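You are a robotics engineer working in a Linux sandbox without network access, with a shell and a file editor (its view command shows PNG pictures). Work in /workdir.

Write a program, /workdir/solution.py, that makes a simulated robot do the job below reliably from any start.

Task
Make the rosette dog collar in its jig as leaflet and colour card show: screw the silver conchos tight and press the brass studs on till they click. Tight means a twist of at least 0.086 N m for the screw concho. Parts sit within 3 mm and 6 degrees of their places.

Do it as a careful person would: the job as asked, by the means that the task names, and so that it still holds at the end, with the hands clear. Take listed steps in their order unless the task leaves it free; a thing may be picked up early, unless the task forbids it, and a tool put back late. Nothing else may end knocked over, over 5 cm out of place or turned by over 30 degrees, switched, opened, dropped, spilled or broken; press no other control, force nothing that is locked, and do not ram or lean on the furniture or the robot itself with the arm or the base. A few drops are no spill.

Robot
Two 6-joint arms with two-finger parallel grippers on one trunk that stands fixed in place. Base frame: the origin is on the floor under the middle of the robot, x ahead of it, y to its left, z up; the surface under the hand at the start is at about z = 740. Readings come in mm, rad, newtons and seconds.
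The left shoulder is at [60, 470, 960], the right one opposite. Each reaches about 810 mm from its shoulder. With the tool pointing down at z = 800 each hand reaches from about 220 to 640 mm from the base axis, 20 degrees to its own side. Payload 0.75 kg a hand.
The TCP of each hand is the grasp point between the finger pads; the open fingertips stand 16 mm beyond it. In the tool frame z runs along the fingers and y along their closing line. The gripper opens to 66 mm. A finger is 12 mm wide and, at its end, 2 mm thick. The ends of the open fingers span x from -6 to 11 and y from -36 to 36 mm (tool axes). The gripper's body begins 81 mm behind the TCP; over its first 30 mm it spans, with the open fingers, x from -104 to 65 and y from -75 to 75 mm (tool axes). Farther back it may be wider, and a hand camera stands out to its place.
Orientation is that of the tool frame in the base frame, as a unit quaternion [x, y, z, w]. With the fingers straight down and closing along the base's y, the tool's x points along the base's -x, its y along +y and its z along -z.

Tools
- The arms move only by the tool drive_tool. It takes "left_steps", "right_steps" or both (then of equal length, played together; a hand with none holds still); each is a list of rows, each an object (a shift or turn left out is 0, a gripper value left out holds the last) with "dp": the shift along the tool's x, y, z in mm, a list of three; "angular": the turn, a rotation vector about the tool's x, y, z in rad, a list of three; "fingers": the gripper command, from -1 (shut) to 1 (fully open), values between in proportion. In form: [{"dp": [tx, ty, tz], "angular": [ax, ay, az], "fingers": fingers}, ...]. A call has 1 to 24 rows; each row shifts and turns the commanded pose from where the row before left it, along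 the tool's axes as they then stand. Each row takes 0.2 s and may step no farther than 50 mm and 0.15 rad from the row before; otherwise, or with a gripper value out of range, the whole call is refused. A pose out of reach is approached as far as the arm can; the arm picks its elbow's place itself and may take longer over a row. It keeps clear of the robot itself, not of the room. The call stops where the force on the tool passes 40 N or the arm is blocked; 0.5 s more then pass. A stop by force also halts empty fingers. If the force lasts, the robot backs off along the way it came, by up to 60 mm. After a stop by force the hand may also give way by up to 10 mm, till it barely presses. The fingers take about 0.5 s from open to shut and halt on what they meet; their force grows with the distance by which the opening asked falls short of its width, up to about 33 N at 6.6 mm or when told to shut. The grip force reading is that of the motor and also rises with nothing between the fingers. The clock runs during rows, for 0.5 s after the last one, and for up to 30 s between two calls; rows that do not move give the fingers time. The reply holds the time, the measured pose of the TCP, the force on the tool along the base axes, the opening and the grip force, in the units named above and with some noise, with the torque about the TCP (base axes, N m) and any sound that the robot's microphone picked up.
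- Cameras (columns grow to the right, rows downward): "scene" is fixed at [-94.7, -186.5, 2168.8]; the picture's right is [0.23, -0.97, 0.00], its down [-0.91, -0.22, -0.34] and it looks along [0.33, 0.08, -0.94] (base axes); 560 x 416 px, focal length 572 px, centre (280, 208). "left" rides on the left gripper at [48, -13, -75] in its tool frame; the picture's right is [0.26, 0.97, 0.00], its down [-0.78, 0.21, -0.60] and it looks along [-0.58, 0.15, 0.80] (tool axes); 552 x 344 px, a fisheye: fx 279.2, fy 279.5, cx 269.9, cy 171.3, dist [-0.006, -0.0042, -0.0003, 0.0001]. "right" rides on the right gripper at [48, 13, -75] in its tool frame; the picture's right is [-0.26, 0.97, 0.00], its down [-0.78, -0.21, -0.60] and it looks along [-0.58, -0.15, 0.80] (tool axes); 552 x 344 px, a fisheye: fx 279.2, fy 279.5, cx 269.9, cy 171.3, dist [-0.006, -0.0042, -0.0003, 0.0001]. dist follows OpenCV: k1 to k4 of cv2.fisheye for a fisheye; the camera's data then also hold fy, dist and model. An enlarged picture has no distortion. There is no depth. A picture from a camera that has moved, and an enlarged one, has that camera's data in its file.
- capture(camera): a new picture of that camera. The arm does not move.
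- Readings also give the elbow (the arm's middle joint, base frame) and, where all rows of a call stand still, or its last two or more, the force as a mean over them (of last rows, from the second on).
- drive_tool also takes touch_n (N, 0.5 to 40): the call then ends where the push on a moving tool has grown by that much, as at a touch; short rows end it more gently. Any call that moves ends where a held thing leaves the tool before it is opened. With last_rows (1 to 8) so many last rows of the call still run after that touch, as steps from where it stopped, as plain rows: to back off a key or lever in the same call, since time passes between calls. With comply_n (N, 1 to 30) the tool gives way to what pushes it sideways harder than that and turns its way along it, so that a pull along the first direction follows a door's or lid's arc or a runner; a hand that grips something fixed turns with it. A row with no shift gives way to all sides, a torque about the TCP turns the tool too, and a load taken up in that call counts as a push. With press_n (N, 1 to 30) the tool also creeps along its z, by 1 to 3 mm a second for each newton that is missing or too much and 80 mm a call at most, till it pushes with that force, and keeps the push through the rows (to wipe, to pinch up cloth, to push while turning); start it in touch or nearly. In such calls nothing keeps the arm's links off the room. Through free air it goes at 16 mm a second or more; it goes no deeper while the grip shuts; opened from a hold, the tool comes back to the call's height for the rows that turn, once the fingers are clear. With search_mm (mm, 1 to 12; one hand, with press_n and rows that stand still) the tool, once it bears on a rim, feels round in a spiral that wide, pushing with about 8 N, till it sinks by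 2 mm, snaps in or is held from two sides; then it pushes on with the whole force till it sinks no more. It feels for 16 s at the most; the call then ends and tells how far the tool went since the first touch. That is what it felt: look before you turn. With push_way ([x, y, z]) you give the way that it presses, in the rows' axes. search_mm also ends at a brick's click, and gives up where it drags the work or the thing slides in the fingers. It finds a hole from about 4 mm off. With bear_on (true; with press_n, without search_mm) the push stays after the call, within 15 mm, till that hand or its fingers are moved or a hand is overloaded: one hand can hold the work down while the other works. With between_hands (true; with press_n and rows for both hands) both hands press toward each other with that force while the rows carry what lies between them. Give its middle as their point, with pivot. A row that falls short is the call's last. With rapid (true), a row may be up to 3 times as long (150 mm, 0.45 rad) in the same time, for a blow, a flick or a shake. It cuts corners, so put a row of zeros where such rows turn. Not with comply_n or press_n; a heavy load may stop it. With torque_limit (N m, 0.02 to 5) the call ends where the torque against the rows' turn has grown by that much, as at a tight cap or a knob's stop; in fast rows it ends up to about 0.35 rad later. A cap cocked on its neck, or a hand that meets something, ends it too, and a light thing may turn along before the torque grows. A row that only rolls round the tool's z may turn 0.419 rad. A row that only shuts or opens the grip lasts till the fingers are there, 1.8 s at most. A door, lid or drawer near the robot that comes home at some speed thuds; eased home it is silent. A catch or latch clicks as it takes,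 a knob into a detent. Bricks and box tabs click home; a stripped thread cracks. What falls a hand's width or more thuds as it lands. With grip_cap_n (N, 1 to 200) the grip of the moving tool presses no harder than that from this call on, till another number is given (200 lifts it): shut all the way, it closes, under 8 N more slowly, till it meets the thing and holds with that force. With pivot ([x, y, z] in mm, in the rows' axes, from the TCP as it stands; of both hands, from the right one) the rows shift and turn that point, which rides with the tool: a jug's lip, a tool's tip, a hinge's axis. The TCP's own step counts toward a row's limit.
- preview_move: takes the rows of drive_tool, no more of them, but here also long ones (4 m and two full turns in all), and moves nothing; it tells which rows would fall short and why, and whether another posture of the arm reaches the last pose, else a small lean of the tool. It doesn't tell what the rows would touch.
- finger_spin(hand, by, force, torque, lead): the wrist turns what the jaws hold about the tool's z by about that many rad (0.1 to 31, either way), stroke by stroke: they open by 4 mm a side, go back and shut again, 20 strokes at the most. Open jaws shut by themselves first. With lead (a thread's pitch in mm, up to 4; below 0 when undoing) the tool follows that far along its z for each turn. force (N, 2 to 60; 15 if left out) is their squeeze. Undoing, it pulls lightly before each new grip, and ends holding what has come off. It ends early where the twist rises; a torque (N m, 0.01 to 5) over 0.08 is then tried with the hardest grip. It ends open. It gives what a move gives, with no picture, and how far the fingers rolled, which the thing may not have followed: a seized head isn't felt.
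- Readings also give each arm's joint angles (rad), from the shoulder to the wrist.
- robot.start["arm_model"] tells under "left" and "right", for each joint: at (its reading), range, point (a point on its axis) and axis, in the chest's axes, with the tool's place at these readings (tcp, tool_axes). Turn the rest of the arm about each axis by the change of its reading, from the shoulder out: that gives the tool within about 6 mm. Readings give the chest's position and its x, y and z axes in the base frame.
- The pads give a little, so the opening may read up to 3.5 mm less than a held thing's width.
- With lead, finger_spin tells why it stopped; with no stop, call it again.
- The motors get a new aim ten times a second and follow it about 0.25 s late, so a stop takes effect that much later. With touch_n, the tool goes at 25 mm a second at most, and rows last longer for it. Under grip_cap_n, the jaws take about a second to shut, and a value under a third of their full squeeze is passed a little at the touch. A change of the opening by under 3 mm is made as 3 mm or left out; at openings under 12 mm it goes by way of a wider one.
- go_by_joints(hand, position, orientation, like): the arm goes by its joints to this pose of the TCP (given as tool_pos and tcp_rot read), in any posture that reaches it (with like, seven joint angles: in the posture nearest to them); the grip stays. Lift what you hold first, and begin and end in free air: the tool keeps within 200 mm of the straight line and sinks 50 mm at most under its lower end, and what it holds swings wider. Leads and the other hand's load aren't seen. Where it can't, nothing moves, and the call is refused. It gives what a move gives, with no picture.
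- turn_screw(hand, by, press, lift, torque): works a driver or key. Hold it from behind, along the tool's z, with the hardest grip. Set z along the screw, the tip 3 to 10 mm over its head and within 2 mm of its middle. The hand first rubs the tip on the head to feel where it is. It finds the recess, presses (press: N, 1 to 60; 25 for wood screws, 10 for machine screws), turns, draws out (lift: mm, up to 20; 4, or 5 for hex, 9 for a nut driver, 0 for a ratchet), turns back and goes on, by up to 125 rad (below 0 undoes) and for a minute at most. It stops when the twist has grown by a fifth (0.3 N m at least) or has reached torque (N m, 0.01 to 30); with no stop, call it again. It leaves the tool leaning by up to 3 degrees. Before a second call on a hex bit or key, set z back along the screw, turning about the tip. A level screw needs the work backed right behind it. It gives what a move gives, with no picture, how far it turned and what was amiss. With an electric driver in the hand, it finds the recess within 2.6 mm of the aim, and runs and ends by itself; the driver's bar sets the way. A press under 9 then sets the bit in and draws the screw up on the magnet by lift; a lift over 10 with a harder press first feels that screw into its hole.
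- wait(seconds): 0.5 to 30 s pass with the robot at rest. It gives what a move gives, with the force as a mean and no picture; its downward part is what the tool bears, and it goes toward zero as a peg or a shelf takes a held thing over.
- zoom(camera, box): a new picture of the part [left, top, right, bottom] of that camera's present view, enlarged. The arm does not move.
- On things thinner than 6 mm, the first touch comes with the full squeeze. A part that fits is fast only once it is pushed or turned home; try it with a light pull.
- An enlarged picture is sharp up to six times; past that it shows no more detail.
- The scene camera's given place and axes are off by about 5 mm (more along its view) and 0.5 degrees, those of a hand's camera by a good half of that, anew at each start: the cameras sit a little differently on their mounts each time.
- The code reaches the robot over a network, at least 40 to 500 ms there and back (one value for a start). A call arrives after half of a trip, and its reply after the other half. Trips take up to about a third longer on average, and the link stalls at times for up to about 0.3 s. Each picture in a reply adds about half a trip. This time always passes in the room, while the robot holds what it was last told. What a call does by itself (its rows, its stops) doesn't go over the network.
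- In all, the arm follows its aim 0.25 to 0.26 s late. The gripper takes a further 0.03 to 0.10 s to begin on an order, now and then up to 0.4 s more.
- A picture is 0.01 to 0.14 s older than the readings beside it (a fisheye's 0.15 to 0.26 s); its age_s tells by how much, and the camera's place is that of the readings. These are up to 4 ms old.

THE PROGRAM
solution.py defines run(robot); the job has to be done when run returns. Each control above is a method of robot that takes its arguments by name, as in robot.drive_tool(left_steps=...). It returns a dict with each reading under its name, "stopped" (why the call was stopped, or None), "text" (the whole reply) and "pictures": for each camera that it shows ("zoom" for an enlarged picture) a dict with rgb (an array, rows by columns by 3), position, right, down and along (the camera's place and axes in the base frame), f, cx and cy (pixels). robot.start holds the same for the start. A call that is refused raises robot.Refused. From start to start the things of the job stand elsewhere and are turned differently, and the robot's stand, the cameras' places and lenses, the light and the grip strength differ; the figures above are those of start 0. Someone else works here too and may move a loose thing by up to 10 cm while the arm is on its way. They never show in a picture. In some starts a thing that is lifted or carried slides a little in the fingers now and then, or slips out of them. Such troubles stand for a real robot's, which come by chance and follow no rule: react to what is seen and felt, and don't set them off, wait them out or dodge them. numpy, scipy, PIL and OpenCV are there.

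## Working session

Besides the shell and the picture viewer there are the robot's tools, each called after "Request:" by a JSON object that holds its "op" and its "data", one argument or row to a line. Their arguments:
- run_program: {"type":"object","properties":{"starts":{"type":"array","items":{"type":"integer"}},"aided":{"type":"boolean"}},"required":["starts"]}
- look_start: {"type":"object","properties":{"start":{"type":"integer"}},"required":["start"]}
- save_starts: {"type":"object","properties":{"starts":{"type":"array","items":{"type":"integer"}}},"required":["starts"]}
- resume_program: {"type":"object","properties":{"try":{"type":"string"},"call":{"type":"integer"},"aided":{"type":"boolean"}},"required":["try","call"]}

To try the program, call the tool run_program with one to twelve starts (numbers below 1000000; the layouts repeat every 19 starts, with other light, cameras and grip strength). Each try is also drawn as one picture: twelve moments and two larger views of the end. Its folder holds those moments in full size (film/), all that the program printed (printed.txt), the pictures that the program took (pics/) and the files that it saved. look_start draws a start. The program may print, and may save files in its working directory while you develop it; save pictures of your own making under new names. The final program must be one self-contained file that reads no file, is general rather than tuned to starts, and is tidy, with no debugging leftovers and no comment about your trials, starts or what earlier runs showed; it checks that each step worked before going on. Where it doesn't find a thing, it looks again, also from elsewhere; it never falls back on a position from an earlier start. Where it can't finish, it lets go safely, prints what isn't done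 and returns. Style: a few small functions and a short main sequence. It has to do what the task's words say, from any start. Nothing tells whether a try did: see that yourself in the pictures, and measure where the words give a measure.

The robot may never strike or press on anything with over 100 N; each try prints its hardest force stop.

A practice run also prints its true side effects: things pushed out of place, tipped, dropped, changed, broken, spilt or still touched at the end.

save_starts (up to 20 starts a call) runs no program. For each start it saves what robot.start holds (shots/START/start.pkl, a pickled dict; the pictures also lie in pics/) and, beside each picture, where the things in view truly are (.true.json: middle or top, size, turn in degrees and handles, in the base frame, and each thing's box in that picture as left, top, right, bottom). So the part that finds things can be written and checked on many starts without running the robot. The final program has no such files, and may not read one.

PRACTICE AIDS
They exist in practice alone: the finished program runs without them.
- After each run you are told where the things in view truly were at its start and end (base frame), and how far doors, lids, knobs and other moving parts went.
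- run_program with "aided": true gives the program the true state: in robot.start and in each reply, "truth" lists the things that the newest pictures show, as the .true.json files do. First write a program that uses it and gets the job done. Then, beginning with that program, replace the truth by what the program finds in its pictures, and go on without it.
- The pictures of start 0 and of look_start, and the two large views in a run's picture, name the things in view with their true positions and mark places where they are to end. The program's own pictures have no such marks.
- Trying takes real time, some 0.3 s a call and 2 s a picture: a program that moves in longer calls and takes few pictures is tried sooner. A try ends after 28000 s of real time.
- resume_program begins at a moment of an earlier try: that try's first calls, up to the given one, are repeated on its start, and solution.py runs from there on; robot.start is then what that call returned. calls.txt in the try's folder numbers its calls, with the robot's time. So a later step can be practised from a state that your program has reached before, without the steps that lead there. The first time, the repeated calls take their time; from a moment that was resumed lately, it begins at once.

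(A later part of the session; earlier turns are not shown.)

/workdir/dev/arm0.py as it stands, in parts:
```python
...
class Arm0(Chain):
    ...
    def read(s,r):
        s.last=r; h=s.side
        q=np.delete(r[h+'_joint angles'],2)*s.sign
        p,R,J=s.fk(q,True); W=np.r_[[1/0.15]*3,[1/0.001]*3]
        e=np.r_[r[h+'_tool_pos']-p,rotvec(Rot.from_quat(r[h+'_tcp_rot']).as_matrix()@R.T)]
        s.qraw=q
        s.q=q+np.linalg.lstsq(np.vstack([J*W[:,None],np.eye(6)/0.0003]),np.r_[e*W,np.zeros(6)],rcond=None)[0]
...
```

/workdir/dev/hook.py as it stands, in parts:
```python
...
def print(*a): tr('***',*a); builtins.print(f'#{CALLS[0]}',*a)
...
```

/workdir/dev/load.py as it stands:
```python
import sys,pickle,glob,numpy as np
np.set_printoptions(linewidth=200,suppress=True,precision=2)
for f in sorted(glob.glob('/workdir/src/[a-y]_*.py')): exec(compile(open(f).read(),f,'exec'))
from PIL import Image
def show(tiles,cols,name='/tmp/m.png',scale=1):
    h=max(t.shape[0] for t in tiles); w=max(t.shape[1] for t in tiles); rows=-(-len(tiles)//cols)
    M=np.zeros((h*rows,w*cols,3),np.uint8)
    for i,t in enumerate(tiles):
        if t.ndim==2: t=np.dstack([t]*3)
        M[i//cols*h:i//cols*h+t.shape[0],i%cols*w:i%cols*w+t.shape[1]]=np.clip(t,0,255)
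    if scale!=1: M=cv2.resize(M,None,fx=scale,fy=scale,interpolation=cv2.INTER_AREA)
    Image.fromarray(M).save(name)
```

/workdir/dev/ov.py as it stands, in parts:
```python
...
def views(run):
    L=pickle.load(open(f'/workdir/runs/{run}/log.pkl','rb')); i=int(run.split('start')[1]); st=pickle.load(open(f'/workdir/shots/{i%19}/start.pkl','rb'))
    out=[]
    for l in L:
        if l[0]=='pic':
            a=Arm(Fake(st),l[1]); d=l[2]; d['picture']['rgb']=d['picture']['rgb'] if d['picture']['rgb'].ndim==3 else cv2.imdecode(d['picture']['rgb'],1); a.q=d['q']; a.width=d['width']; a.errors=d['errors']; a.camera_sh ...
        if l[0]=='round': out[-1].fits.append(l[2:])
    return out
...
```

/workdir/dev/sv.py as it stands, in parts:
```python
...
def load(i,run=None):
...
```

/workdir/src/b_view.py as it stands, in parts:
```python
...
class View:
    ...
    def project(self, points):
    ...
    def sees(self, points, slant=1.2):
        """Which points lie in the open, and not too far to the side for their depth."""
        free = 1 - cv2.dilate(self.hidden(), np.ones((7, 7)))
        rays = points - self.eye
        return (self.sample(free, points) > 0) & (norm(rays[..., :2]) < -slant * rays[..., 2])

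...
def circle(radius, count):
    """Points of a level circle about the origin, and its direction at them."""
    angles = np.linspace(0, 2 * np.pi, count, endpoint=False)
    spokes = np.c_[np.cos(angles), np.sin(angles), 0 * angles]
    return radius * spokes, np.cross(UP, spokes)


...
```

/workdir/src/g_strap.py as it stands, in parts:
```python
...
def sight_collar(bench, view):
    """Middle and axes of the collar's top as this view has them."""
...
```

```bash
cd /workdir; grep -h "long jig" runs/053_*/trace.txt runs/054_start{90,94,97,71,64,92,95}/trace.txt | cut -c1-100; cat > dev/t62.py <<'E'
exec(open('/workdir/dev/ov.py').read().split("if __name__")[0])
import gzip
class Bn: pass
tiles=[]
for a in sys.argv[1:]:
    run,call=a.split(':'); v=[v for v in views(run) if v.call==int(call)][0]
    st=pickle.load(gzip.open(sorted(glob.glob(f'/workdir/runs/{run}/state*.pkl'),key=lambda p:int(p.split('state')[1][:-4]))[1])); b=Bn(); b.jig=st['bench']['jig']
    got=[]; fl=find_long
    def find_long(view,o,*k): r=fl(view,o,*k); got.append((o,r)); return r
    try: sight_collar(b,v)
    except Trouble: pass
    find_long=fl; o,(m,ax,c)=got[0]; P=m+o[0]@ax.T
    im=cv2.resize(v.rgb,None,fx=1.45,fy=1.45,interpolation=cv2.INTER_CUBIC); tiles.append(im.copy())
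    for u in v.project(P[v.sees(P,1.0)]): cv2.circle(im,tuple(int(round(k)) for k in (u+.5)*1.45-.5),0,(0,255,0),-1)
    tiles.append(im); print(a,b.jig,m,c,v.eye)
show(tiles,2)
E
python3 dev/t62.py 054_start88:120 054_start88:244
```

```text
#76 long jig [591.66  61.42 753.52] d [ 7.19 -3.38 -2.48] [-0.27  0.    0.23] c 0.68
#71 long jig [486.98  68.93 756.1 ] d [ 0.58 -2.9   0.1 ] [-0.38  0.   -0.2 ] c 0.74
#69 long jig [538.63  19.47 756.55] d [ 1.52 -1.74  0.55] [0.42 0.   0.19] c 0.73
#70 long jig [489.77  20.66 755.3 ] d [ 0.43 -0.61 -0.7 ] [-0.54  0.   -0.06] c 0.72
#71 long jig [487.02  20.7  757.19] d [ 1.55 -0.72  1.19] [0.07 0.   0.07] c 0.72
#70 long jig [433.47 -78.43 754.2 ] d [ 0.16 -0.03 -1.8 ] [ 0.16 -0.    0.51] c 0.59
#132 long jig [433.5  -80.99 753.19] d [ 0.2  -2.59 -2.81] [ 0.14 -0.    0.44] c 0.75
#70 long jig [475.76  19.32 754.45] d [-0.11  0.31 -1.55] [-0.15  0.   -0.12] c 0.75
#71 long jig [531.63 -32.   753.59] d [ 0.94 -2.36 -2.41] [-0.6   0.    0.24] c 0.75
#70 long jig [433.53  17.41 755.33] d [ 1.04 -3.2  -0.67] [-0.18  0.   -0.19] c 0.73
#72 long jig [588.82  23.29 756.64] d [-0.54 -0.6   0.64] [-0.39  0.   -0.08] c 0.75
#69 long jig [529.25 -31.03 754.34] d [-0.89 -1.01 -1.66] [-0.31  0.    0.2 ] c 0.73
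#70 long jig [434.88  68.86 754.03] d [ 0.11  1.29 -1.97] [-0.09  0.   -0.04] c 0.77
#58 long jig [539.04  19.2  756.31] d [ 0.7  -1.98  0.31] [0.4  0.   0.02] c 0.76
#58 long jig [476.37  19.24 755.36] d [ 0.41  0.81 -0.64] [-0.26  0.   -0.21] c 0.75
#58 long jig [589.3   23.43 755.77] d [-0.78  0.13 -0.23] [-0.17  0.   -0.11] c 0.75
#58 long jig [539.63  19.76 756.21] d [ 1.08 -0.36  0.21] [0.32 0.   0.22] c 0.76
#59 long jig [533.28 -26.59 754.93] d [ 0.77  0.2  -1.07] [-0.68  0.    0.08] c 0.75
#59 long jig [487.9   20.8  757.07] d [ 1.77 -0.48  1.07] [-0.48  0.    0.25] c 0.74
#58 long jig [532.3  -32.54 753.08] d [ 0.49 -2.01 -2.92] [-0.61  0.    0.24] c 0.74
054_start88:120 [584.35  65.47] [591.69  61.18 752.6 ] 0.6225191651142774 [598.8  120.12 884.68]
054_start88:244 [584.35  65.47] [591.22  72.69 754.11] 0.49558383700506015 [598.87 141.58 885.57]
```

View /tmp/m.png

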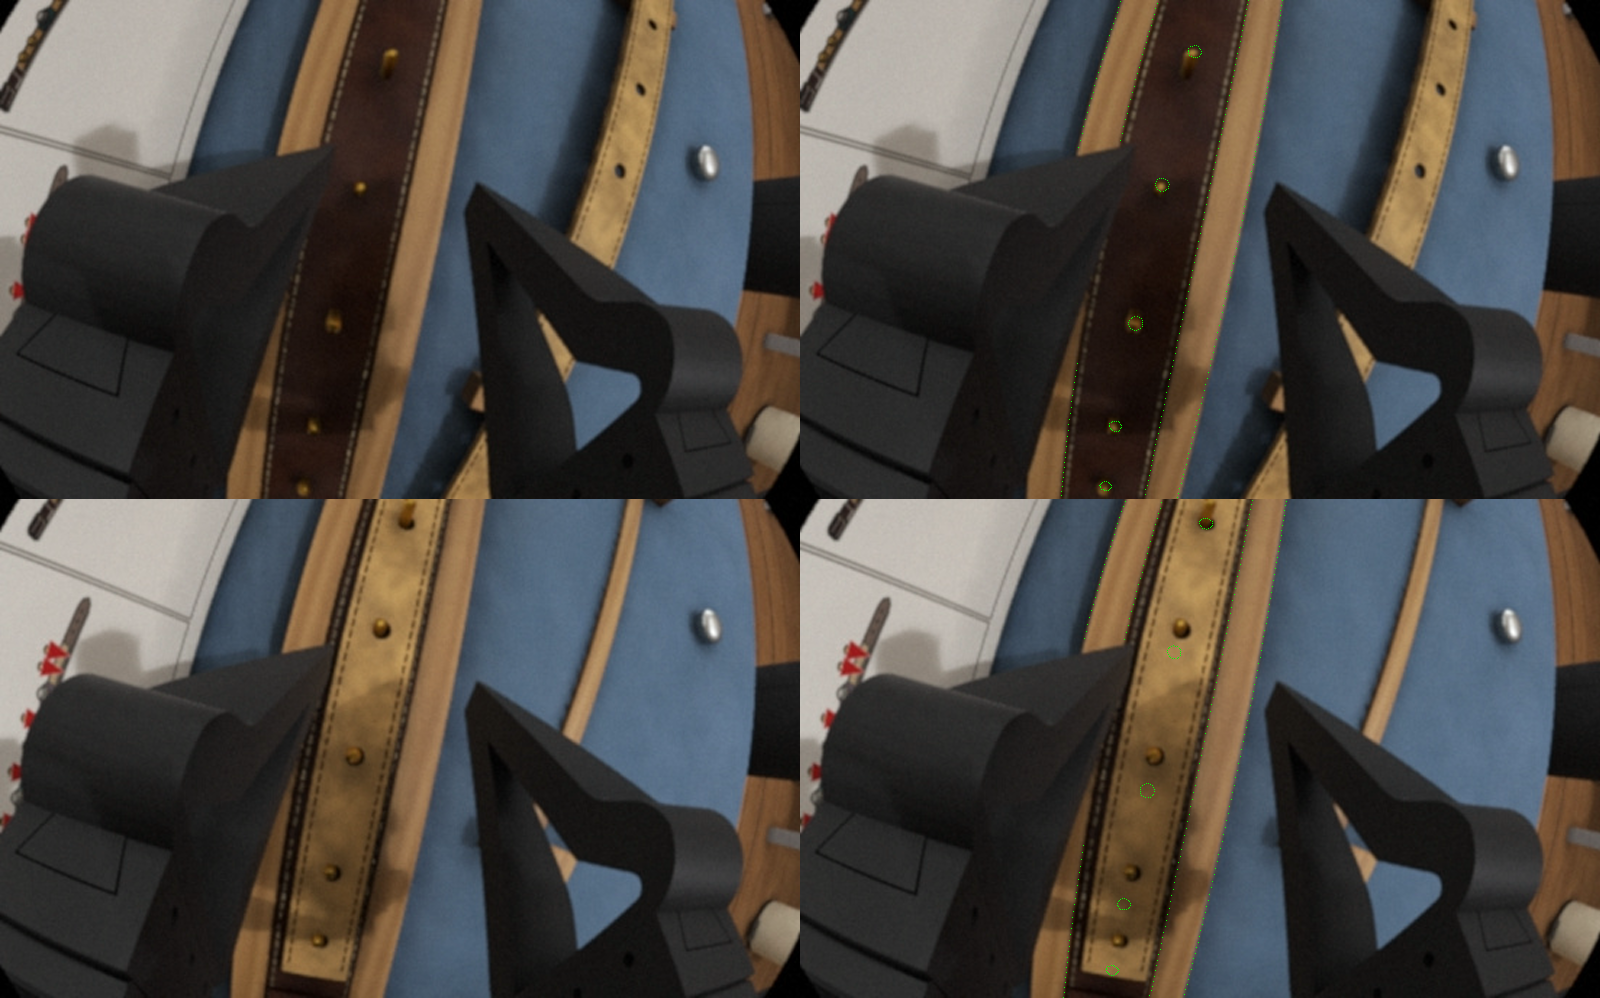

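```bash
cd /workdir && wc -l src/*.py && cat src/c_arm.py
```

```text
  160 src/a_geom.py
  285 src/b_view.py
  166 src/c_arm.py
   96 src/d_plan.py
  137 src/e_survey.py
  166 src/f_bench.py
  133 src/g_strap.py
  218 src/h_carry.py
  211 src/i_fit.py
   31 src/z_main.py
 1603 total

# ---------------------------------------------------------------- arms
class Arm:
    """One arm, steered in joint space so that sag and friction can be allowed for."""
    STIFFNESS = np.array([240, 240, 240, 65, 65, 65])       # N m for each rad that a motor's aim leads
    SAG = np.array([0, -60, -22, -140, -68, 0]) / 1000      # rad of lead for each metre of the weight's lever
    FRICTION = np.array([[2.7, 7, 4.5, 2, 3, 2.6], [0, 32, 10, 0, 0, 0]]) / 1000      # rad, and rad for each metre

    def __init__(self, robot, side):
        self.robot, self.side = robot, side
        self.chain = Chain(robot.start, side)
        self.errors, self.camera_shift = np.zeros(13), np.zeros(3)
        self.table_tint, self.clicked, self.barred = np.zeros(2), False, []
        self.note(robot.start)
        self.aim, self.owed = self.q.copy(), np.zeros(6)        # the joint angles that the motors are told
        self.drift = np.linalg.solve(self.response(self.q), -self.SAG * self.chain.loads(self.q))
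        self.doubt = pose_variance(10, 0.02)
        self.lens = View(robot.start['pictures'][side], self)

    def note(self, reply):
        """Take over the readings of a reply; the tool's pose refines the coarse joint angles."""
        self.reply = reply
        read = lambda name: np.array(reply[f'{self.side}_{name}'])
        q = np.delete(read('joint angles'), 2) * self.chain.signs
        place, axes = self.chain.forward(q)
        gap = np.r_[read('tool_pos') - place, rotvec(Rotation.from_quat(read('tcp_rot')).as_matrix() @ axes.T)]
        weights = np.repeat([10, 1400], 3)
        self.q = q + np.linalg.lstsq(np.vstack([self.chain.jacobian(q) * weights[:, None], np.eye(6) * 1800]),
                                     np.r_[gap * weights, np.zeros(6)], rcond=None)[0]
        self.width, self.squeeze = float(read('grip_width')), float(read('gripper_force'))
        self.clicked |= any(line.startswith('heard') and ('snap' in line or 'click' in line)
                            for line in reply['text'].splitlines())

    def offsets(self, q, errors):
        return errors[:6] + np.r_[0, errors[9:], 0] * self.chain.loads(q)

    def true_pose(self, q=None, errors=None):
        """Where the fingertips truly are, and the tool's axes."""
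        q = self.q if q is None else q
        place, axes = self.chain.forward(q + self.offsets(q, self.errors if errors is None else errors))
        return place + axes @ TIP, axes

    def solve(self, tip, axes):
        q = self.chain.inverse(tip - axes @ TIP, axes)
        return q - self.offsets(q, self.errors)

    def response(self, q):
        """How the joints answer a drift of the commanded pose: a shift, and a turn about the middle of the bench."""
        lever = np.eye(6)
        lever[:3, 3:] = np.cross(np.eye(3), self.chain.forward(q)[0] - [450, 0, 800]).T
        return np.linalg.solve(self.chain.jacobian(q), lever)

    def band(self, q):
        """Middle and half width of the range in which a motor's aim may lead without moving it."""
        loads = self.chain.loads(q)
        return self.SAG * loads + self.response(q) @ self.drift, self.FRICTION[0] + self.FRICTION[1] * abs(loads)

    def learn(self, goal, ran):
        """Correct the drift, as a Kalman filter does, by how far the joints that ran have missed a goal."""
        surprise = max(1, norm(self.true_pose(goal)[0] - self.true_pose()[0]) / 2.5) ** 4
        self.doubt = self.doubt + pose_variance(0.12, 0.0003) * min(surprise, 2000)
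        slope, jitter = self.response(self.q)[ran], np.linalg.inv(self.chain.jacobian(self.q))[ran]
        noise = jitter @ pose_variance(0.56, 0.0019) @ jitter.T + np.eye(len(slope)) * 0.001 ** 2
        gain = np.linalg.solve(slope @ self.doubt @ slope.T + noise, slope @ self.doubt).T
        self.drift = self.drift + gain @ (goal - self.q)[ran]
        self.doubt = self.doubt - gain @ slope @ self.doubt

    def play(self, aims, opening=None):
        """Send joint aims as rows, split where a row would be too long; what is rounded off is carried on."""
        rows, ends, aims = [], [self.aim], list(aims)
        while aims:
            (p0, r0), (p1, r1) = self.chain.forward(ends[-1]), self.chain.forward(aims[0])
            step = np.r_[r0.T @ (p1 - p0), rotvec(r0.T @ r1)] + self.owed
            shift, twist = step[:3].round(1), step[3:].round(4)
            if norm(shift) > 45 or norm(twist) > 0.14 or np.abs(aims[0] - ends[-1]).max() > 0.2:
                aims.insert(0, (ends[-1] + aims[0]) / 2)
            else:
                rows.append({'dp': shift.tolist(), 'angular': twist.tolist()})
                ends.append(aims.pop(0))
                self.owed = step - np.r_[shift, twist]
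        if opening is not None:
            rows[0]['fingers'] = float(np.clip(opening / 33 - 1, -1, 1))
        for i in range(0, len(rows), 24):
            self.note(self.robot.drive_tool(**{self.side + '_steps': rows[i:i + 24]}))
            self.aim = ends[i + 1:i + 25][-1]
            barred = 'out of reach' in self.reply['text']
            if barred or self.reply['stopped']:
                self.aim, self.doubt = self.q.copy(), self.doubt + pose_variance(4, 0.012)
                self.barred += [self.q] * barred
                raise Trouble(self.reply['stopped'] or 'a pose was out of reach')

    def follow(self, path, opening=None, forces=None):
        """Work the fingers, then move along joint angles, each motor leading by the edge of its friction band.

        In touch with something, forces tells how hard to bear down at each step. In free air the drift is learnt."""
        aims, last, runs = [] if opening is None else [self.aim], self.q, np.zeros(6)
        for q, force in zip(path, np.zeros(len(path)) if forces is None else forces):
            middle, half = self.band(q)
            step = (q - last) * (np.abs(q - last) > 0.001)
            runs, last = runs * (runs * step >= 0) + step, last + step
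            push = -force * self.chain.jacobian(q, TIP)[2] / 1000 / self.STIFFNESS
            aims.append(q + middle + push + half * np.where(runs, np.sign(runs), np.tanh(push / 0.001)))
        self.play(aims + aims[-1:], opening)
        if forces is None and np.abs(runs[1:3]).min() > 0.007:
            self.learn(path[-1], runs != 0)

    def glide(self, place, axes=None, speed=30, opening=None):
        """Move the tool in a straight line, easing in and out."""
        p0, r0 = self.true_pose()
        twist = np.zeros(3) if axes is None else rotvec(r0.T @ axes)
        count = int(1.4 * max(norm(place - p0) / speed, norm(twist) / 0.12)) + 2
        self.follow([self.solve(p0 + s * (place - p0), r0 @ turn(s * twist)) for s in eased(count)], opening)

    def settle(self, place, axes, within=0.7):
        """Run up to a pose from above and inside until it is met.

        Coming always the same way, every joint stops at the same edge of its friction band."""
        q = self.solve(place, axes)
        inward = unit((self.chain.shoulder - place) * [1, 1, 0])
        run = q - self.solve(place + 5 * UP + 2.5 * inward, axes)
        run = np.copysign(np.maximum(abs(run), [0.0025, 0.009, 0.012, 0.005, 0.005, 0.005]), run)
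        for tries in range(8):
            self.follow([q - run, q - run, q - run / 2, q])
            if norm((self.true_pose()[0] - place) * [1, 1, 0.5]) < within + 0.25 * tries:
                return
        raise Trouble('the hand does not come to rest in its place')

    def lower(self, place, axes):
        """Go down to a pose in short steps, bearing a little harder where the hand stalls; gives how far it fell short."""
        stalls, gap = 0, self.true_pose()[0][2] - place[2]
        while stalls < 3 and gap > 0.8:
            self.follow([self.solve(place + max(gap - 3, 0) * UP, axes)], None, [1.2 * stalls])
            before, gap = gap, self.true_pose()[0][2] - place[2]
            stalls += before - gap < 0.6
        return gap

    def rub(self, middle, radius, force):
        """Bear down and lead the fingertips round a small circle, with the joints that stick least."""
        angles = np.arange(14) * np.pi / 6
        rim = np.r_[np.c_[np.cos(angles), np.sin(angles)] * radius, [[0, 0]]] + (middle - self.true_pose()[0])[:2]
        slope = self.chain.jacobian(self.q, TIP)[:2] * [0.2, 0, 0, 1, 1, 0]
        steps = rim @ np.linalg.pinv(slope).T * [0.2, 0, 0, 1, 1, 0]
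        self.follow(self.q + steps, None, [force] * len(steps))

    def bear(self, force):
        """Bear down with a force where the hand stands; 0 takes the load off."""
        self.follow([self.q] * 2, None, [force] * 2)

    def grip(self, opening):
        self.play([self.aim] * 2, opening)
        return self.width

    def look(self):
        return View(self.robot.capture(camera=self.side)['pictures'][self.side], self)

    def zoom(self, point, radius):
        """An enlarged picture of the surroundings of a point."""
        lens = self.lens
        lens.q = self.q
        lens.locate()
        height, width = lens.rgb.shape[:2]
        half = np.clip(lens.picture['f'] * radius / norm(point - lens.eye), 46, height / 2)
        u, v = np.clip(lens.project(point), half, [width - half, height - half])
        box = [int(round(b)) for b in (u - half, v - half, u + half, v + half)]
        return View(self.robot.zoom(camera=self.side, box=box)['pictures']['zoom'], self)
```

```bash
cd /workdir && cat src/i_fit.py src/z_main.py
```

```text
# ---------------------------------------------------------------- rosettes
def fit_rosette(bench, name, index, layer):
    """Thread a rosette on its post, with a petal along the strap as on the card; push it down if it hangs."""
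    puts, drop = post_ways(bench, name, index), POST_TOPS[index] - LAYERS[layer]
    if (name, index) in bench.mounted:
        arm, way = easiest(puts)
        top = view_post(bench, arm, index, way)[1]
    else:
        hold, top, way = fetch(bench, name, index, puts)
        with hold:
            hold.hover(top, way)
            thread(hold.arm, *hold.pose(top, way), drop - 1.5, 4, 3)
        arm, bench.mounted[name, index] = hold.arm, hold.let_go()
    seat = top - drop * UP
    arm.glide(top + 12 * UP)
    rosette = check_mounted(bench, arm.zoom(seat, KINDS[name].radius + 7), name, index, seat + 3 * UP, 3.5, 8)
    if rosette.place[2] > seat[2] + 2:
        arm.glide(top + 4 * UP, opening=15)
        require(arm.lower(seat + 3 * UP, way.axes) < 4, f'the {name} rosette does not lie flat')


# ---------------------------------------------------------------- conchos
def best_stroke(bench, arm, index, leans, lengths):
    """An arm's best clockwise stroke on a concho, as (cost, its postures); lengths count steps of heading."""
    tip, strokes = bench.post(index) - 1.5 * UP, []
    ways = {(way.lean, way.heading): way for way in postures(arm, tip, bench.heights(tip), 30, leans)}
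    for lean, steps, first in itertools.product(leans, lengths, range(max(lengths), len(HEADINGS))):
        run = [ways.get((lean, HEADINGS[first - step])) for step in range(steps + 1)]
        if all(run) and np.abs(np.diff([way.q for way in run], axis=0)).max() < 0.2:
            strokes.append((max(way.cost for way in run) + 20 / steps, run))
    return min(strokes, key=lambda stroke: stroke[0], default=(np.inf, []))


def swing(arm, tip, way, opening, force=0):
    """Work the fingers, then turn the hand about the upright through its fingertips, bearing down meanwhile."""
    start, axes = arm.true_pose()
    sweep = wrapped(way.heading - heading_of(axes))
    shares = eased(int(max(abs(sweep) / 0.1, norm(tip - start) / 2)) + 2)
    path = [arm.solve(start + s * (tip - start), leaning(way.heading - (1 - s) * sweep, way.lean)) for s in shares]
    arm.follow(path, opening, [force] * (len(path) - 1) + [0] if force else None)


def has_caught(hold, way):
    """Whether a held concho has taken its thread: then it does not follow a turn backward, to a given posture."""
    arm, part = hold.arm, hold.part
    swing(arm, arm.true_pose()[0], way, 0, 4)
    carried = hold.reckon().yaw
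    require(part.sight(arm.zoom(part.place + 8 * UP, 16), 3, 2) > 0.3, 'the concho has slipped')
    hold.note()
    return abs(wrapped(part.yaw - carried, FLUTE)) > FLUTE / 5


def start_concho(bench, index):
    """Set a concho on its post, rubbing round till it takes the thread, and give it a first turn."""
    runs = {arm: best_stroke(bench, arm, index, LEANS, (6, 9))[1] for arm in bench.arms}
    hold, top, way = fetch(bench, 'concho', index, {arm: run[-1:] for arm, run in runs.items()})
    arm, tries = hold.arm, runs[hold.arm][::-3]
    with hold:
        hold.hover(top, way, 5.5)
        for radius, here, back in zip((0, 1.2, 2.2), tries, tries[1:]):
            if radius:
                arm.rub(hold.pose(top, here)[0], radius, 3)
            arm.lower(*hold.pose(top - 2 * UP, here))
            if has_caught(hold, back):
                break
        else:
            raise Trouble(f'the concho does not take the thread of post {index + 1}')
    bench.mounted['concho', index] = hold.part
    swing(arm, arm.true_pose()[0], way, 0, 4)
    hold.let_go()


def crooked_rosette(view, index, top):
    """The lower one of the rosettes under a concho that have crept out of line with the strap, if there is one."""
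    for colours, layer in zip((LARGE_COLOURS, SMALL_COLOURS), LAYERS):
        rosette = Part(colours[LONG.index(index)], top + (layer - POST_TOPS[index]) * UP)
        clarity, rosette.place, rosette.yaw = find_petals(view, rosette.kind.outline, rosette.place)
        if clarity > 0.35 and abs(rosette.yaw) > np.radians(3.3):
            return rosette


def straighten(arm, rosette, first, last, shift):
    """Take a rosette by its edge and turn it back into line, within the concho's stroke."""
    sweep, opening, tip = first.heading - last.heading, 2 * rosette.kind.radius + 8, rosette.place + 1.3 * UP
    angle = min(abs(rosette.yaw), sweep)
    ends = [(tip, first), (tip + shift * angle / sweep, first._replace(heading=first.heading - angle))]
    (start, here), (end, there) = ends if rosette.yaw > 0 else ends[::-1]
    arm.grip(opening)
    arm.settle(start + 4 * UP, leaning(here.heading, here.lean), 1.0)
    arm.lower(start, leaning(here.heading, here.lean))
    swing(arm, arm.true_pose()[0] + end - start, there, 0, 0.5)
    arm.glide(tip + 12 * UP, first.axes, opening=opening)


def check_collar(arm, concho, home, way, play):
    """Where a concho is no longer where this posture saw it before, drag the collar back into its groove by it."""
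    pull = (home - concho.place) * [1, 1, 0]
    if norm(pull * [0.75, 1, 0]) > play:
        arm.grip(30)
        arm.settle(grip_point(concho), way.axes, 1.0)
        swing(arm, arm.true_pose()[0] + pull + unit(pull), way, 0, 4)
        raise Trouble('the collar had shifted in the jig')


def tighten(bench, arm, index, first, last):
    """Screw a concho down stroke by stroke, till it is seen to stand still under more twist than is asked for.

    The rosettes under it are kept in line for as long as they are loose."""
    end = view_mounted(bench, arm, 'concho', index, last)[0].place
    concho, top = view_mounted(bench, arm, 'concho', index, first)
    shift = end - concho.place      # the two postures have the concho at slightly different places
    tip, stuck = concho.place + 3 * UP, 0
    check_collar(arm, concho, bench.homes.setdefault((index, arm.side, first.heading, first.lean), concho.place), first, 2.6)
    arm.grip(30)
    for _ in range(int(12 * 2 * np.pi / (first.heading - last.heading))):
        tip[2], yaw = min(tip[2], concho.place[2] + 3), concho.yaw
        if norm(arm.true_pose()[0] - tip) > 1.8:
            arm.settle(tip, first.axes, 1.0)
        swing(arm, np.r_[tip[:2], arm.true_pose()[0][2]] + shift, last, 0, 4)
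        firm = 17 < arm.width < 20 and arm.squeeze * SLIP_LEVER > TIGHT
        swing(arm, tip, first, 30)
        view = arm.zoom(concho.place + 8 * UP, 21)
        check_mounted(bench, view, 'concho', index, concho.place, 4, 3)
        stuck = stuck + 1 if firm and abs(wrapped(concho.yaw - yaw, FLUTE)) < FLUTE / 5 else 0
        if stuck >= 3:
            return require(concho.place[2] < top[2] - 1.5, f'the concho on post {index + 1} jams before it is down')
        for _ in range(0 if stuck else 4):
            rosette = crooked_rosette(view, index, np.r_[concho.place[:2], top[2]])
            if not rosette:
                break
            straighten(arm, rosette, first, last, shift)
            view = arm.zoom(concho.place + 8 * UP, 21)
    raise Trouble(f'the concho on post {index + 1} does not get tight')


def fit_concho(bench, index):
    """Start a concho and tighten it.

    The strokes end halfway between two flutes, so that it shows whether the concho follows, and they are short,
    so that the fingers do not wander off it when they slip."""
    if ('concho', index) not in bench.mounted:
        start_concho(bench, index)
    strokes = [(*best_stroke(bench, arm, index, (*LEANS, np.radians(46)), (4, 11)), arm) for arm in bench.arms]
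    _, run, arm = min(strokes, key=lambda stroke: stroke[0])
    require(run, f'no hand can turn a concho on post {index + 1}')
    tighten(bench, arm, index, run[0], run[-1])


# ---------------------------------------------------------------- studs
def press(arm, most):
    """Bear down ever harder, till there is a click or the fingers slide."""
    start = arm.true_pose()[0]
    for force in range(6, most + 1, 4):
        if not arm.clicked and norm(arm.true_pose()[0] - start) < 2:
            arm.bear(force)
    arm.bear(0)


def set_stud(bench, index, puts):
    """Fetch a stud, lower it over its post and press it on as it is held."""
    hold, top, way = fetch(bench, 'stud', index, puts)
    with hold:
        hold.hover(top, way)
        thread(hold.arm, *hold.pose(top, way), 6, 2, 0.8)
    bench.mounted['stud', index] = hold.part
    press(hold.arm, 18)
    hold.let_go()


def push_dome(bench, index, puts):
    """Press on a stud that sits loose on its post, with the nearly shut fingers just past the top of its dome."""
    arm, way = easiest(puts)
    stud = view_mounted(bench, arm, 'stud', index, way)[0]
    aim = spot = stud.place + stud.kind.height * UP + rz(way.heading) @ [1.5, 0, 0]
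    arm.grip(5)
    for _ in range(4):
        arm.settle(aim + 3 * UP, way.axes)
        arm.lower(aim - 3 * UP, way.axes)
        miss = (arm.true_pose()[0] - spot) * [1, 1, 0]
        if norm(miss) < 1.1:
            break
        aim = aim - 0.6 * miss
    press(arm, 22)


def fit_stud(bench, index):
    clicked, puts = lambda: any(arm.clicked for arm in bench.arms), post_ways(bench, 'stud', index)
    if ('stud', index) not in bench.mounted:
        for arm in bench.arms:
            arm.clicked = False
        set_stud(bench, index, puts)
    if not clicked():
        push_dome(bench, index, puts)
    require(clicked(), f'the stud on post {index + 1} does not click')


# ---------------------------------------------------------------- the collar in its groove
def mark_collar(bench):
    """Note where two of the posts stand while the collar lies undisturbed."""
    for index in (LONG[0], LONG[-1]):
        arm, way = easiest(post_ways(bench, 'concho', index))
        clarity, top = find_post(look_down(bench, arm, index, way), bench.post(index), (11, 11))
        require_seen(arm, clarity > 0.5, f'post {index + 1} does not show')
        bench.marks[index] = (arm, way, top)


def seat_collar(bench):
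    """See that the finished collar lies where it lay at first."""
    for index, (arm, way, top) in bench.marks.items():
        check_collar(arm, view_mounted(bench, arm, 'concho', index, way)[0], top, way, 1.7)

# ---------------------------------------------------------------- the job
STEPS = ([('survey of the bench', Bench.learn, ()), ('look at the collar', mark_collar, ()), ('face strap', lay_strap, ())]
         + [(f'large {name} rosette', fit_rosette, (name, index, 0)) for name, index in zip(LARGE_COLOURS, LONG)]
         + [(f'small {name} rosette', fit_rosette, (name, index, 1)) for name, index in zip(SMALL_COLOURS, LONG)]
         + [(f'concho on post {index + 1}', fit_concho, (index,)) for index in LONG]
         + [(f'stud on post {index + 1}', fit_stud, (index,)) for index in range(len(POSTS)) if index not in LONG]
         + [('check of the collar in its jig', seat_collar, ())])


def attempt(bench, title, step, arguments, tries=8):
    """Do a step, afresh after each trouble; tells whether it is done."""
    for arm in bench.arms:
        arm.barred = []
    for _ in range(tries):
        try:
            step(bench, *arguments)
            return True
        except (Trouble, bench.refused, ValueError) as trouble:
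            print(f'{title}: {trouble}')
            bench.stand_clear()
    return False


def run(robot):
    bench = Bench(robot)
    left = list(STEPS)
    while left and attempt(bench, *left[0]):
        left.pop(0)
    attempt(bench, 'clearing the hands', Bench.park_all, ())
    print('Not done: ' + ', '.join(title for title, *_ in left) if left else 'The collar is done.')
```

```bash
cd /workdir && cat src/f_bench.py src/g_strap.py
```

```text
# ---------------------------------------------------------------- the bench
class Part:
    """A round part: its kind, the place of its foot and, for a rosette, the yaw of its petals."""

    def __init__(self, name, place, score=1.0):
        self.name, self.kind, self.place, self.score = name, KINDS[name], place, score
        self.flat, self.yaw = name not in ('concho', 'stud'), None

    def sight(self, view, reach, depth):
        """Measure the part anew in a view; gives how clearly it shows."""
        if self.flat:
            yaws = PETAL * np.arange(6) / 6 if self.yaw is None else self.yaw + PETAL * np.r_[-1:2] / 13
            fits = [(*find_round(view, self.kind.outline, self.place, reach, depth, yaw), yaw) for yaw in yaws]
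        elif self.name == 'concho' and not view.fisheye:
            clarity, place, yaw = find_concho(view, self.place, reach, depth)
            fits = [(clarity, find_round(view, flutes(), place, 0.4, 2.5, yaw)[1], yaw)]
        else:
            fits = [(*find_round(view, self.kind.outline, self.place, reach, depth), 0.0)]
        clarity, self.place, self.yaw = max(fits, key=lambda fit: fit[0])
        return clarity


class Bench:
    """The two arms and what is known of the things on the table."""
    DECK = (188, 846)       # front edge and top of the robot's own deck, with a margin
    LOOKS = ((-100, 130, 920, -5), (-60, 130, 865, -22), (-80, 230, 865, 15), (-70, 150, 865, -58),
             (-60, 170, 815, -10), (-130, 20, 935, -25))       # from the jig: x, y, height, heading

    def __init__(self, robot):
        self.arms = [Arm(robot, side) for side in ('left', 'right')]
        self.jig = np.array([430.0, 0])
        self.low = np.full(CELLS.shape[:2], TABLE)
        self.parts, self.views, self.mounted, self.homes, self.marks = [], [], {}, {}, {}
        self.recent, self.refused = np.array([400.0, 0, TABLE]), robot.Refused
        self.assume_leaflet()

    def assume_leaflet(self):
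        self.tall = np.clip(TABLE + 1.7 * (CELLS[..., 0] - self.jig[0] - 30), TABLE, TABLE + 270)

    def post(self, index):
        return np.array([self.jig[0], self.jig[1] + POSTS[index], POST_TOPS[index]])

    def on_jig(self, points, margin=0):
        x, y = np.moveaxis(points[..., :2] - self.jig, -1, 0)
        return (abs(x) < JIG_HALF + margin) & (y > JIG_ENDS[0] - margin) & (y < JIG_ENDS[1] + margin)

    def floor(self, point):
        return COLLAR if self.on_jig(point) else TABLE

    def heights(self, without=(0, 0)):
        """How high things stand, with a slope round the low ones; those at one place may be left out."""
        low = self.low.copy()
        things = [(self.post(i), 2, 0) for i in range(len(POSTS))]
        things += [(part.place, part.kind.radius, part.kind.height) for part in (*self.parts, *self.mounted.values())]
        for place, radius, height in things:
            if norm(place[:2] - without[:2]) > 8:
                inside = norm(CELLS[..., :2] - place[:2]) < radius + 1
                low[inside] = np.maximum(low[inside], place[2] + height)
        for _ in range(5):
            low = np.maximum(low, cv2.dilate(low, np.ones((3, 3))) - 6)
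        return np.maximum(np.where(CELLS[..., 0] < self.DECK[0], self.DECK[1], low), self.tall)

    def park(self, arm):
        out = np.sign(arm.chain.shoulder[1])
        q = np.array([0.1 * out, -0.25, 1.75, arm.q[3] / 2, 1.2, arm.q[5]])
        if np.abs(q - arm.q)[:3].max() > 0.15:
            travel(arm, q, self.heights())

    def park_all(self):
        for arm in self.arms:
            self.park(arm)

    def stand_clear(self):
        """After a trouble, take the load off a hand that is low, open it and lift it."""
        for arm in self.arms:
            if arm.true_pose()[0][2] < CLEAR - 4:
                with contextlib.suppress(Trouble, self.refused):
                    arm.bear(0)
                    arm.grip(min(66, max(arm.width + 6, 24)))
                    rise(arm)

    def use(self, arm):
        """Get the other arm out of the way."""
        self.park(self.arms[arm is self.arms[0]])

    def look_from(self, arm, tip, heading):
        """A picture from above a place, as near to a heading as the arm can."""
        heights = self.heights()
        for more in (0, 40, 80):
            ways = postures(arm, tip + more * UP, heights + 15, 66, LEANS[:1])
            if ways:
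                self.use(arm)
                way = min(ways, key=lambda way: 0.3 * way.cost + abs(wrapped(way.heading - heading)))
                travel(arm, way.q, heights)
                return arm.look()

    def find_jig(self):
        for place in ((390, 130, 925), (430, 60, 990), (340, 60, 940)):
            for arm, out in zip(self.arms, (1, -1)):
                view = self.look_from(arm, np.array(place) * [1, out, 1], 0)
                seen = view and spot_jig(view, (500, 0), 130)
                if seen:
                    self.jig = seen[0]
                    return self.assume_leaflet()
        raise Trouble('the jig was not found')

    def learn(self):
        """Find the jig, calibrate arms and cameras on it and chart the table."""
        self.find_jig()
        views = []
        for arm, out in zip(self.arms, (1, -1)):
            for x, y, z, heading in self.LOOKS:
                views.append(self.look_from(arm, np.r_[self.jig + [x, out * y], z], out * np.radians(heading)))
                seen = views[-1] and len(views) < 3 and spot_jig(views[-1], self.jig, 90)
                self.jig = seen[0] if seen else self.jig
            views += self.look_round(arm)
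        views = list(filter(None, views))
        self.jig = calibrate(self.arms, views, self.jig)
        self.chart(views)
        self.tall = card_heights(self.bare, CELLS, self.jig)
        self.scan(views, (self.jig[0] - 40, 0), (210, 580))
        self.views = views

    def look_round(self, arm):
        out = np.sign(arm.chain.shoulder[1])
        return [self.look_from(arm, np.array([self.jig[0] + x, out * y, 935]), out * heading)
                for x, y, heading in ((-170, 260, 0), (-170, 440, 0.3), (-40, 400, 0.3))]

    def chart(self, views):
        """Note where the table is bare, and how high the jig, the board and the rest stand."""
        self.bare = bare_table(views, CELLS)
        labels, _ = ndimage.label(~self.bare & ~self.on_jig(CELLS, 4))
        large = (np.bincount(labels.ravel()) > 110)[labels] & (labels > 0)
        self.low = np.where(large, TABLE + 18, TABLE)
        self.low[self.on_jig(CELLS)] = COLLAR

    def scan(self, views, middle, half):
        """Replace what is known of the loose parts in a rectangle by what some views show."""
        spots = [Part(name, place, score) for name, kind in KINDS.items()
                 for floor in ((TABLE, PINS) if kind.height < 5 else (TABLE,))
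                 for score, place in find_parts(views, name, floor, middle, half) if score > 0.18]
        in_view = lambda part: (np.all(abs(part.place[:2] - middle) < np.array(half) - 20) and any(
            view.sees(part.place + circle(part.kind.radius + 6, 12)[0], 0.7).all() for view in views))
        known, self.parts = self.parts, []
        for part in sorted(spots, key=lambda part: -part.score) + [part for part in known if not in_view(part)]:
            apart = all(norm((part.place - other.place)[:2]) > 13 for other in self.parts)
            if apart and not self.on_jig(part.place) and cell_values(self.tall, part.place) < TABLE + 25:
                self.parts.append(part)

    def roam(self):
        """Views of the table from place after place, beginning near where something was last handled."""
        spots = grid((self.jig[0] - 100, 0), (70, 450), 140, 860).reshape(-1, 3)
        for spot in sorted(spots, key=lambda spot: norm(spot - self.recent)):
            view = self.look_from(self.arms[int(spot[1] < 0)], spot, 0.4 * np.sign(spot[1]))
            if view:
                yield view

    def find(self, name):
        """The loose parts of a kind; where none is known, the arms look for one."""
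        views = self.roam()
        while not any(part.name == name for part in self.parts):
            view = next(views, None)
            require(view, f'no loose {name} part is to be seen')
            self.scan([view], view.eye[:2], (170, 170))
        return [part for part in self.parts if part.name == name]

# ---------------------------------------------------------------- the strap
def long_outline(edges, ends, rings):
    """Straight edges along y, each (x, z), and rings on the middle line, each (y, z, radius)."""
    ys = np.arange(*ends, 2.5)
    parts = [(np.c_[0 * ys + x, ys, 0 * ys + z], np.outer(ys * 0 + 1, [0, 1, 0])) for x, z in edges]
    parts += [(circle(r, 20)[0] + [0, y, z], circle(r, 20)[1]) for y, z, r in rings]
    return tuple(map(np.vstack, zip(*parts)))


STRAP = long_outline([(-12, 0), (12, 0)], (-166, 167), [(y, 0, 3.1) for y in POSTS])


def find_long(view, outline, middle, axes, reach):
    """Middle and axes of the strap or the jig, starting from a guess, and how clearly it shows."""
    points, along = middle + outline[0] @ axes.T, outline[1] @ axes.T
    shown = view.sees(points, 1.0)
    if shown.sum() < 30:
        return middle, axes, 0
    points, along = points[shown], along[shown]
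    pivot = middle + axes[:, 1] * ((points.mean(0) - middle) @ axes[:, 1])
    ways = np.array([axes[:, 0], axes[:, 1], unit(view.eye - pivot)])
    swing = 1 / (1.5 * norm(points.std(0)))

    def moved(x, points=points):
        x = np.pad(x, (0, 5 - len(x)))
        twist = turn(swing * (x[2] * UP + x[4] * axes[:, 0]))
        return pivot + x[[0, 1, 3]] @ ways + (points - pivot) @ twist.T

    x, _ = match(view, moved, along, (0, 0, 0), (reach, reach, min(reach, 3)), nodes=13)
    x, clarity = match(view, moved, along, np.r_[x, 0, 0], (0.5, 0.5, 0.5, 3, 3), nodes=7)
    return moved(x, middle), (moved(x, middle + axes.T) - moved(x, middle)).T, clarity


def sight_collar(bench, view):
    """Middle and axes of the collar's top as this view has them."""
    edges = [(s * JIG_HALF, TABLE if s * (view.eye[0] - bench.jig[0]) > JIG_HALF else RAIL) for s in (-1, 1)]
    edges = np.array(edges + [(-16.5, RAIL), (16.5, RAIL)]) - [0, COLLAR]
    outline = long_outline(edges, (-220, 180), [(y, z - COLLAR - 1.5, 2.1) for y, z in zip(POSTS, POST_TOPS)] * 2)
    middle, axes, clarity = find_long(view, outline, np.r_[bench.jig, COLLAR], np.eye(3), 8)
    require(clarity > 0.5, 'the collar does not show in the jig')
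    return middle, axes


def locate_strap(bench):
    """Middle and axes of the strap's top, on its rest or on the table; it is looked for unless just seen."""
    views, bench.views = bench.views, []
    more = bench.roam()
    while True:
        holes, middle, way = max((find_strap(views, z) for z in (PINS, TABLE + 4)), key=lambda found: found[0])
        if holes >= 5:
            bench.recent = middle
            return middle, rz(np.arctan2(-way[0], way[1]))
        views = [next(more, None)]
        require(views[0], 'the strap is not to be seen')


def strap_grip(bench, middle, axes):
    """The best way to take the strap that also serves over the jig: arm, place along it, tool axes in its frame."""
    heights, grips = bench.heights(), []
    for arm, out in zip(bench.arms, (1, -1)):
        heading = np.arctan2(*(-out * axes[1::-1, 1]))
        for along, lean in itertools.product(out * np.array([-42.5, -21, 0, 21, 42.5, 64, 85, 125]), LEANS):
            there = postures(arm, middle + along * axes[:, 1] - 6 * UP, heights, 38, [lean], [heading])
            here = postures(arm, np.r_[bench.jig + [0, along], COLLAR + 1], heights, 32, [lean], [-out * np.pi / 2])
            if there and here:
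                grips.append((there[0].cost + here[0].cost + (along / 90) ** 2, arm, along, here[0].axes))
    require(grips, 'no hand can bring the strap to the jig')
    return min(grips, key=lambda grip: grip[0])[1:]


def take_strap(bench, arm, middle, axes, along, tool):
    """Come down on the strap, looking on the way, and grip it by its edges; gives its pose in the tool's frame."""
    def pose(gap):
        tip = middle + along * axes[:, 1] - 6.5 * UP
        return np.r_[tip[:2], max(tip[2], bench.floor(tip) + 0.5) + gap], rz(rotvec(axes)[2]) @ tool

    approach(arm, *pose(45), bench.heights(), 38)
    for reach, gap in ((11, 14), (3, 3)):
        middle, axes, clarity = find_long(arm.look(), STRAP, middle, axes, reach)
        require(clarity > 0.6, 'the strap is not where it was')
        arm.glide(*pose(gap))
    arm.settle(*pose(3), 1.0)
    arm.lower(*pose(0))
    require(20 < arm.grip(0) < 26, 'the strap is not in the fingers')
    tip, tool = arm.true_pose()
    return tool.T @ (middle - tip), tool.T @ axes


def strap_in_hand(arm, offset, skew):
    """The strap's middle and axes in the tool's frame, measured anew."""
    view = arm.look()
    middle, axes, clarity = find_long(view, STRAP, view.tip + view.tool @ offset, view.tool @ skew, 4)
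    require(clarity > 0.55 and arm.width > 20, 'the strap has slipped')
    return view.tool.T @ (middle - view.tip), view.tool.T @ axes


def thread_strap(arm, offset, skew, seat, lie):
    """Carry the held strap over the collar and lower it onto the posts."""
    pose = lambda gap: (seat + (4 + gap) * lie[:, 2] - lie @ skew.T @ offset, lie @ skew.T)
    arm.glide(np.r_[arm.true_pose()[0][:2], COLLAR + 28])
    for gap in (28, 23):
        offset, skew = strap_in_hand(arm, offset, skew)
        arm.glide(*pose(gap))
    offset, skew = strap_in_hand(arm, offset, skew)
    arm.settle(*pose(POST_TOPS.max() - COLLAR + 2.5))
    for top in (POST_TOPS.max(), POST_TOPS.min()):
        thread(arm, *pose(top - COLLAR), 5.6, 2.7, 2.2)


def lay_strap(bench):
    """Measure the posts with the empty hand, then fetch the strap and lay it on them."""
    middle, axes = locate_strap(bench)
    arm, along, tool = strap_grip(bench, middle, axes)
    bench.use(arm)
    approach(arm, np.r_[bench.jig + [0, along], COLLAR + 24], tool, bench.heights(), 38)
    seat, lie = sight_collar(bench, arm.look())
    offset, skew = take_strap(bench, arm, middle, axes, along, tool)
    tip, tool = arm.true_pose()
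    try:
        thread_strap(arm, offset, skew, seat, lie)
    except Trouble:
        if arm.grip(0) > 15:
            arm.glide(np.r_[arm.true_pose()[0][:2], COLLAR + 32])
            arm.glide(np.r_[tip[:2], COLLAR + 32], tool)
            arm.glide(tip + 2 * UP, tool)
        raise
    finally:
        arm.grip(32)
    arm.glide(arm.true_pose()[0] + 24 * UP)
    middle, axes, clarity = find_long(arm.look(), STRAP, seat + 4 * UP, lie, 3)
    ends = middle - seat - 4 * UP + np.outer([-150, 150], axes[:, 1] - lie[:, 1])
    require(clarity > 0.5 and norm(ends * [1, 1, 0.6]).max() < 3, 'the strap does not lie flat on its posts')
```

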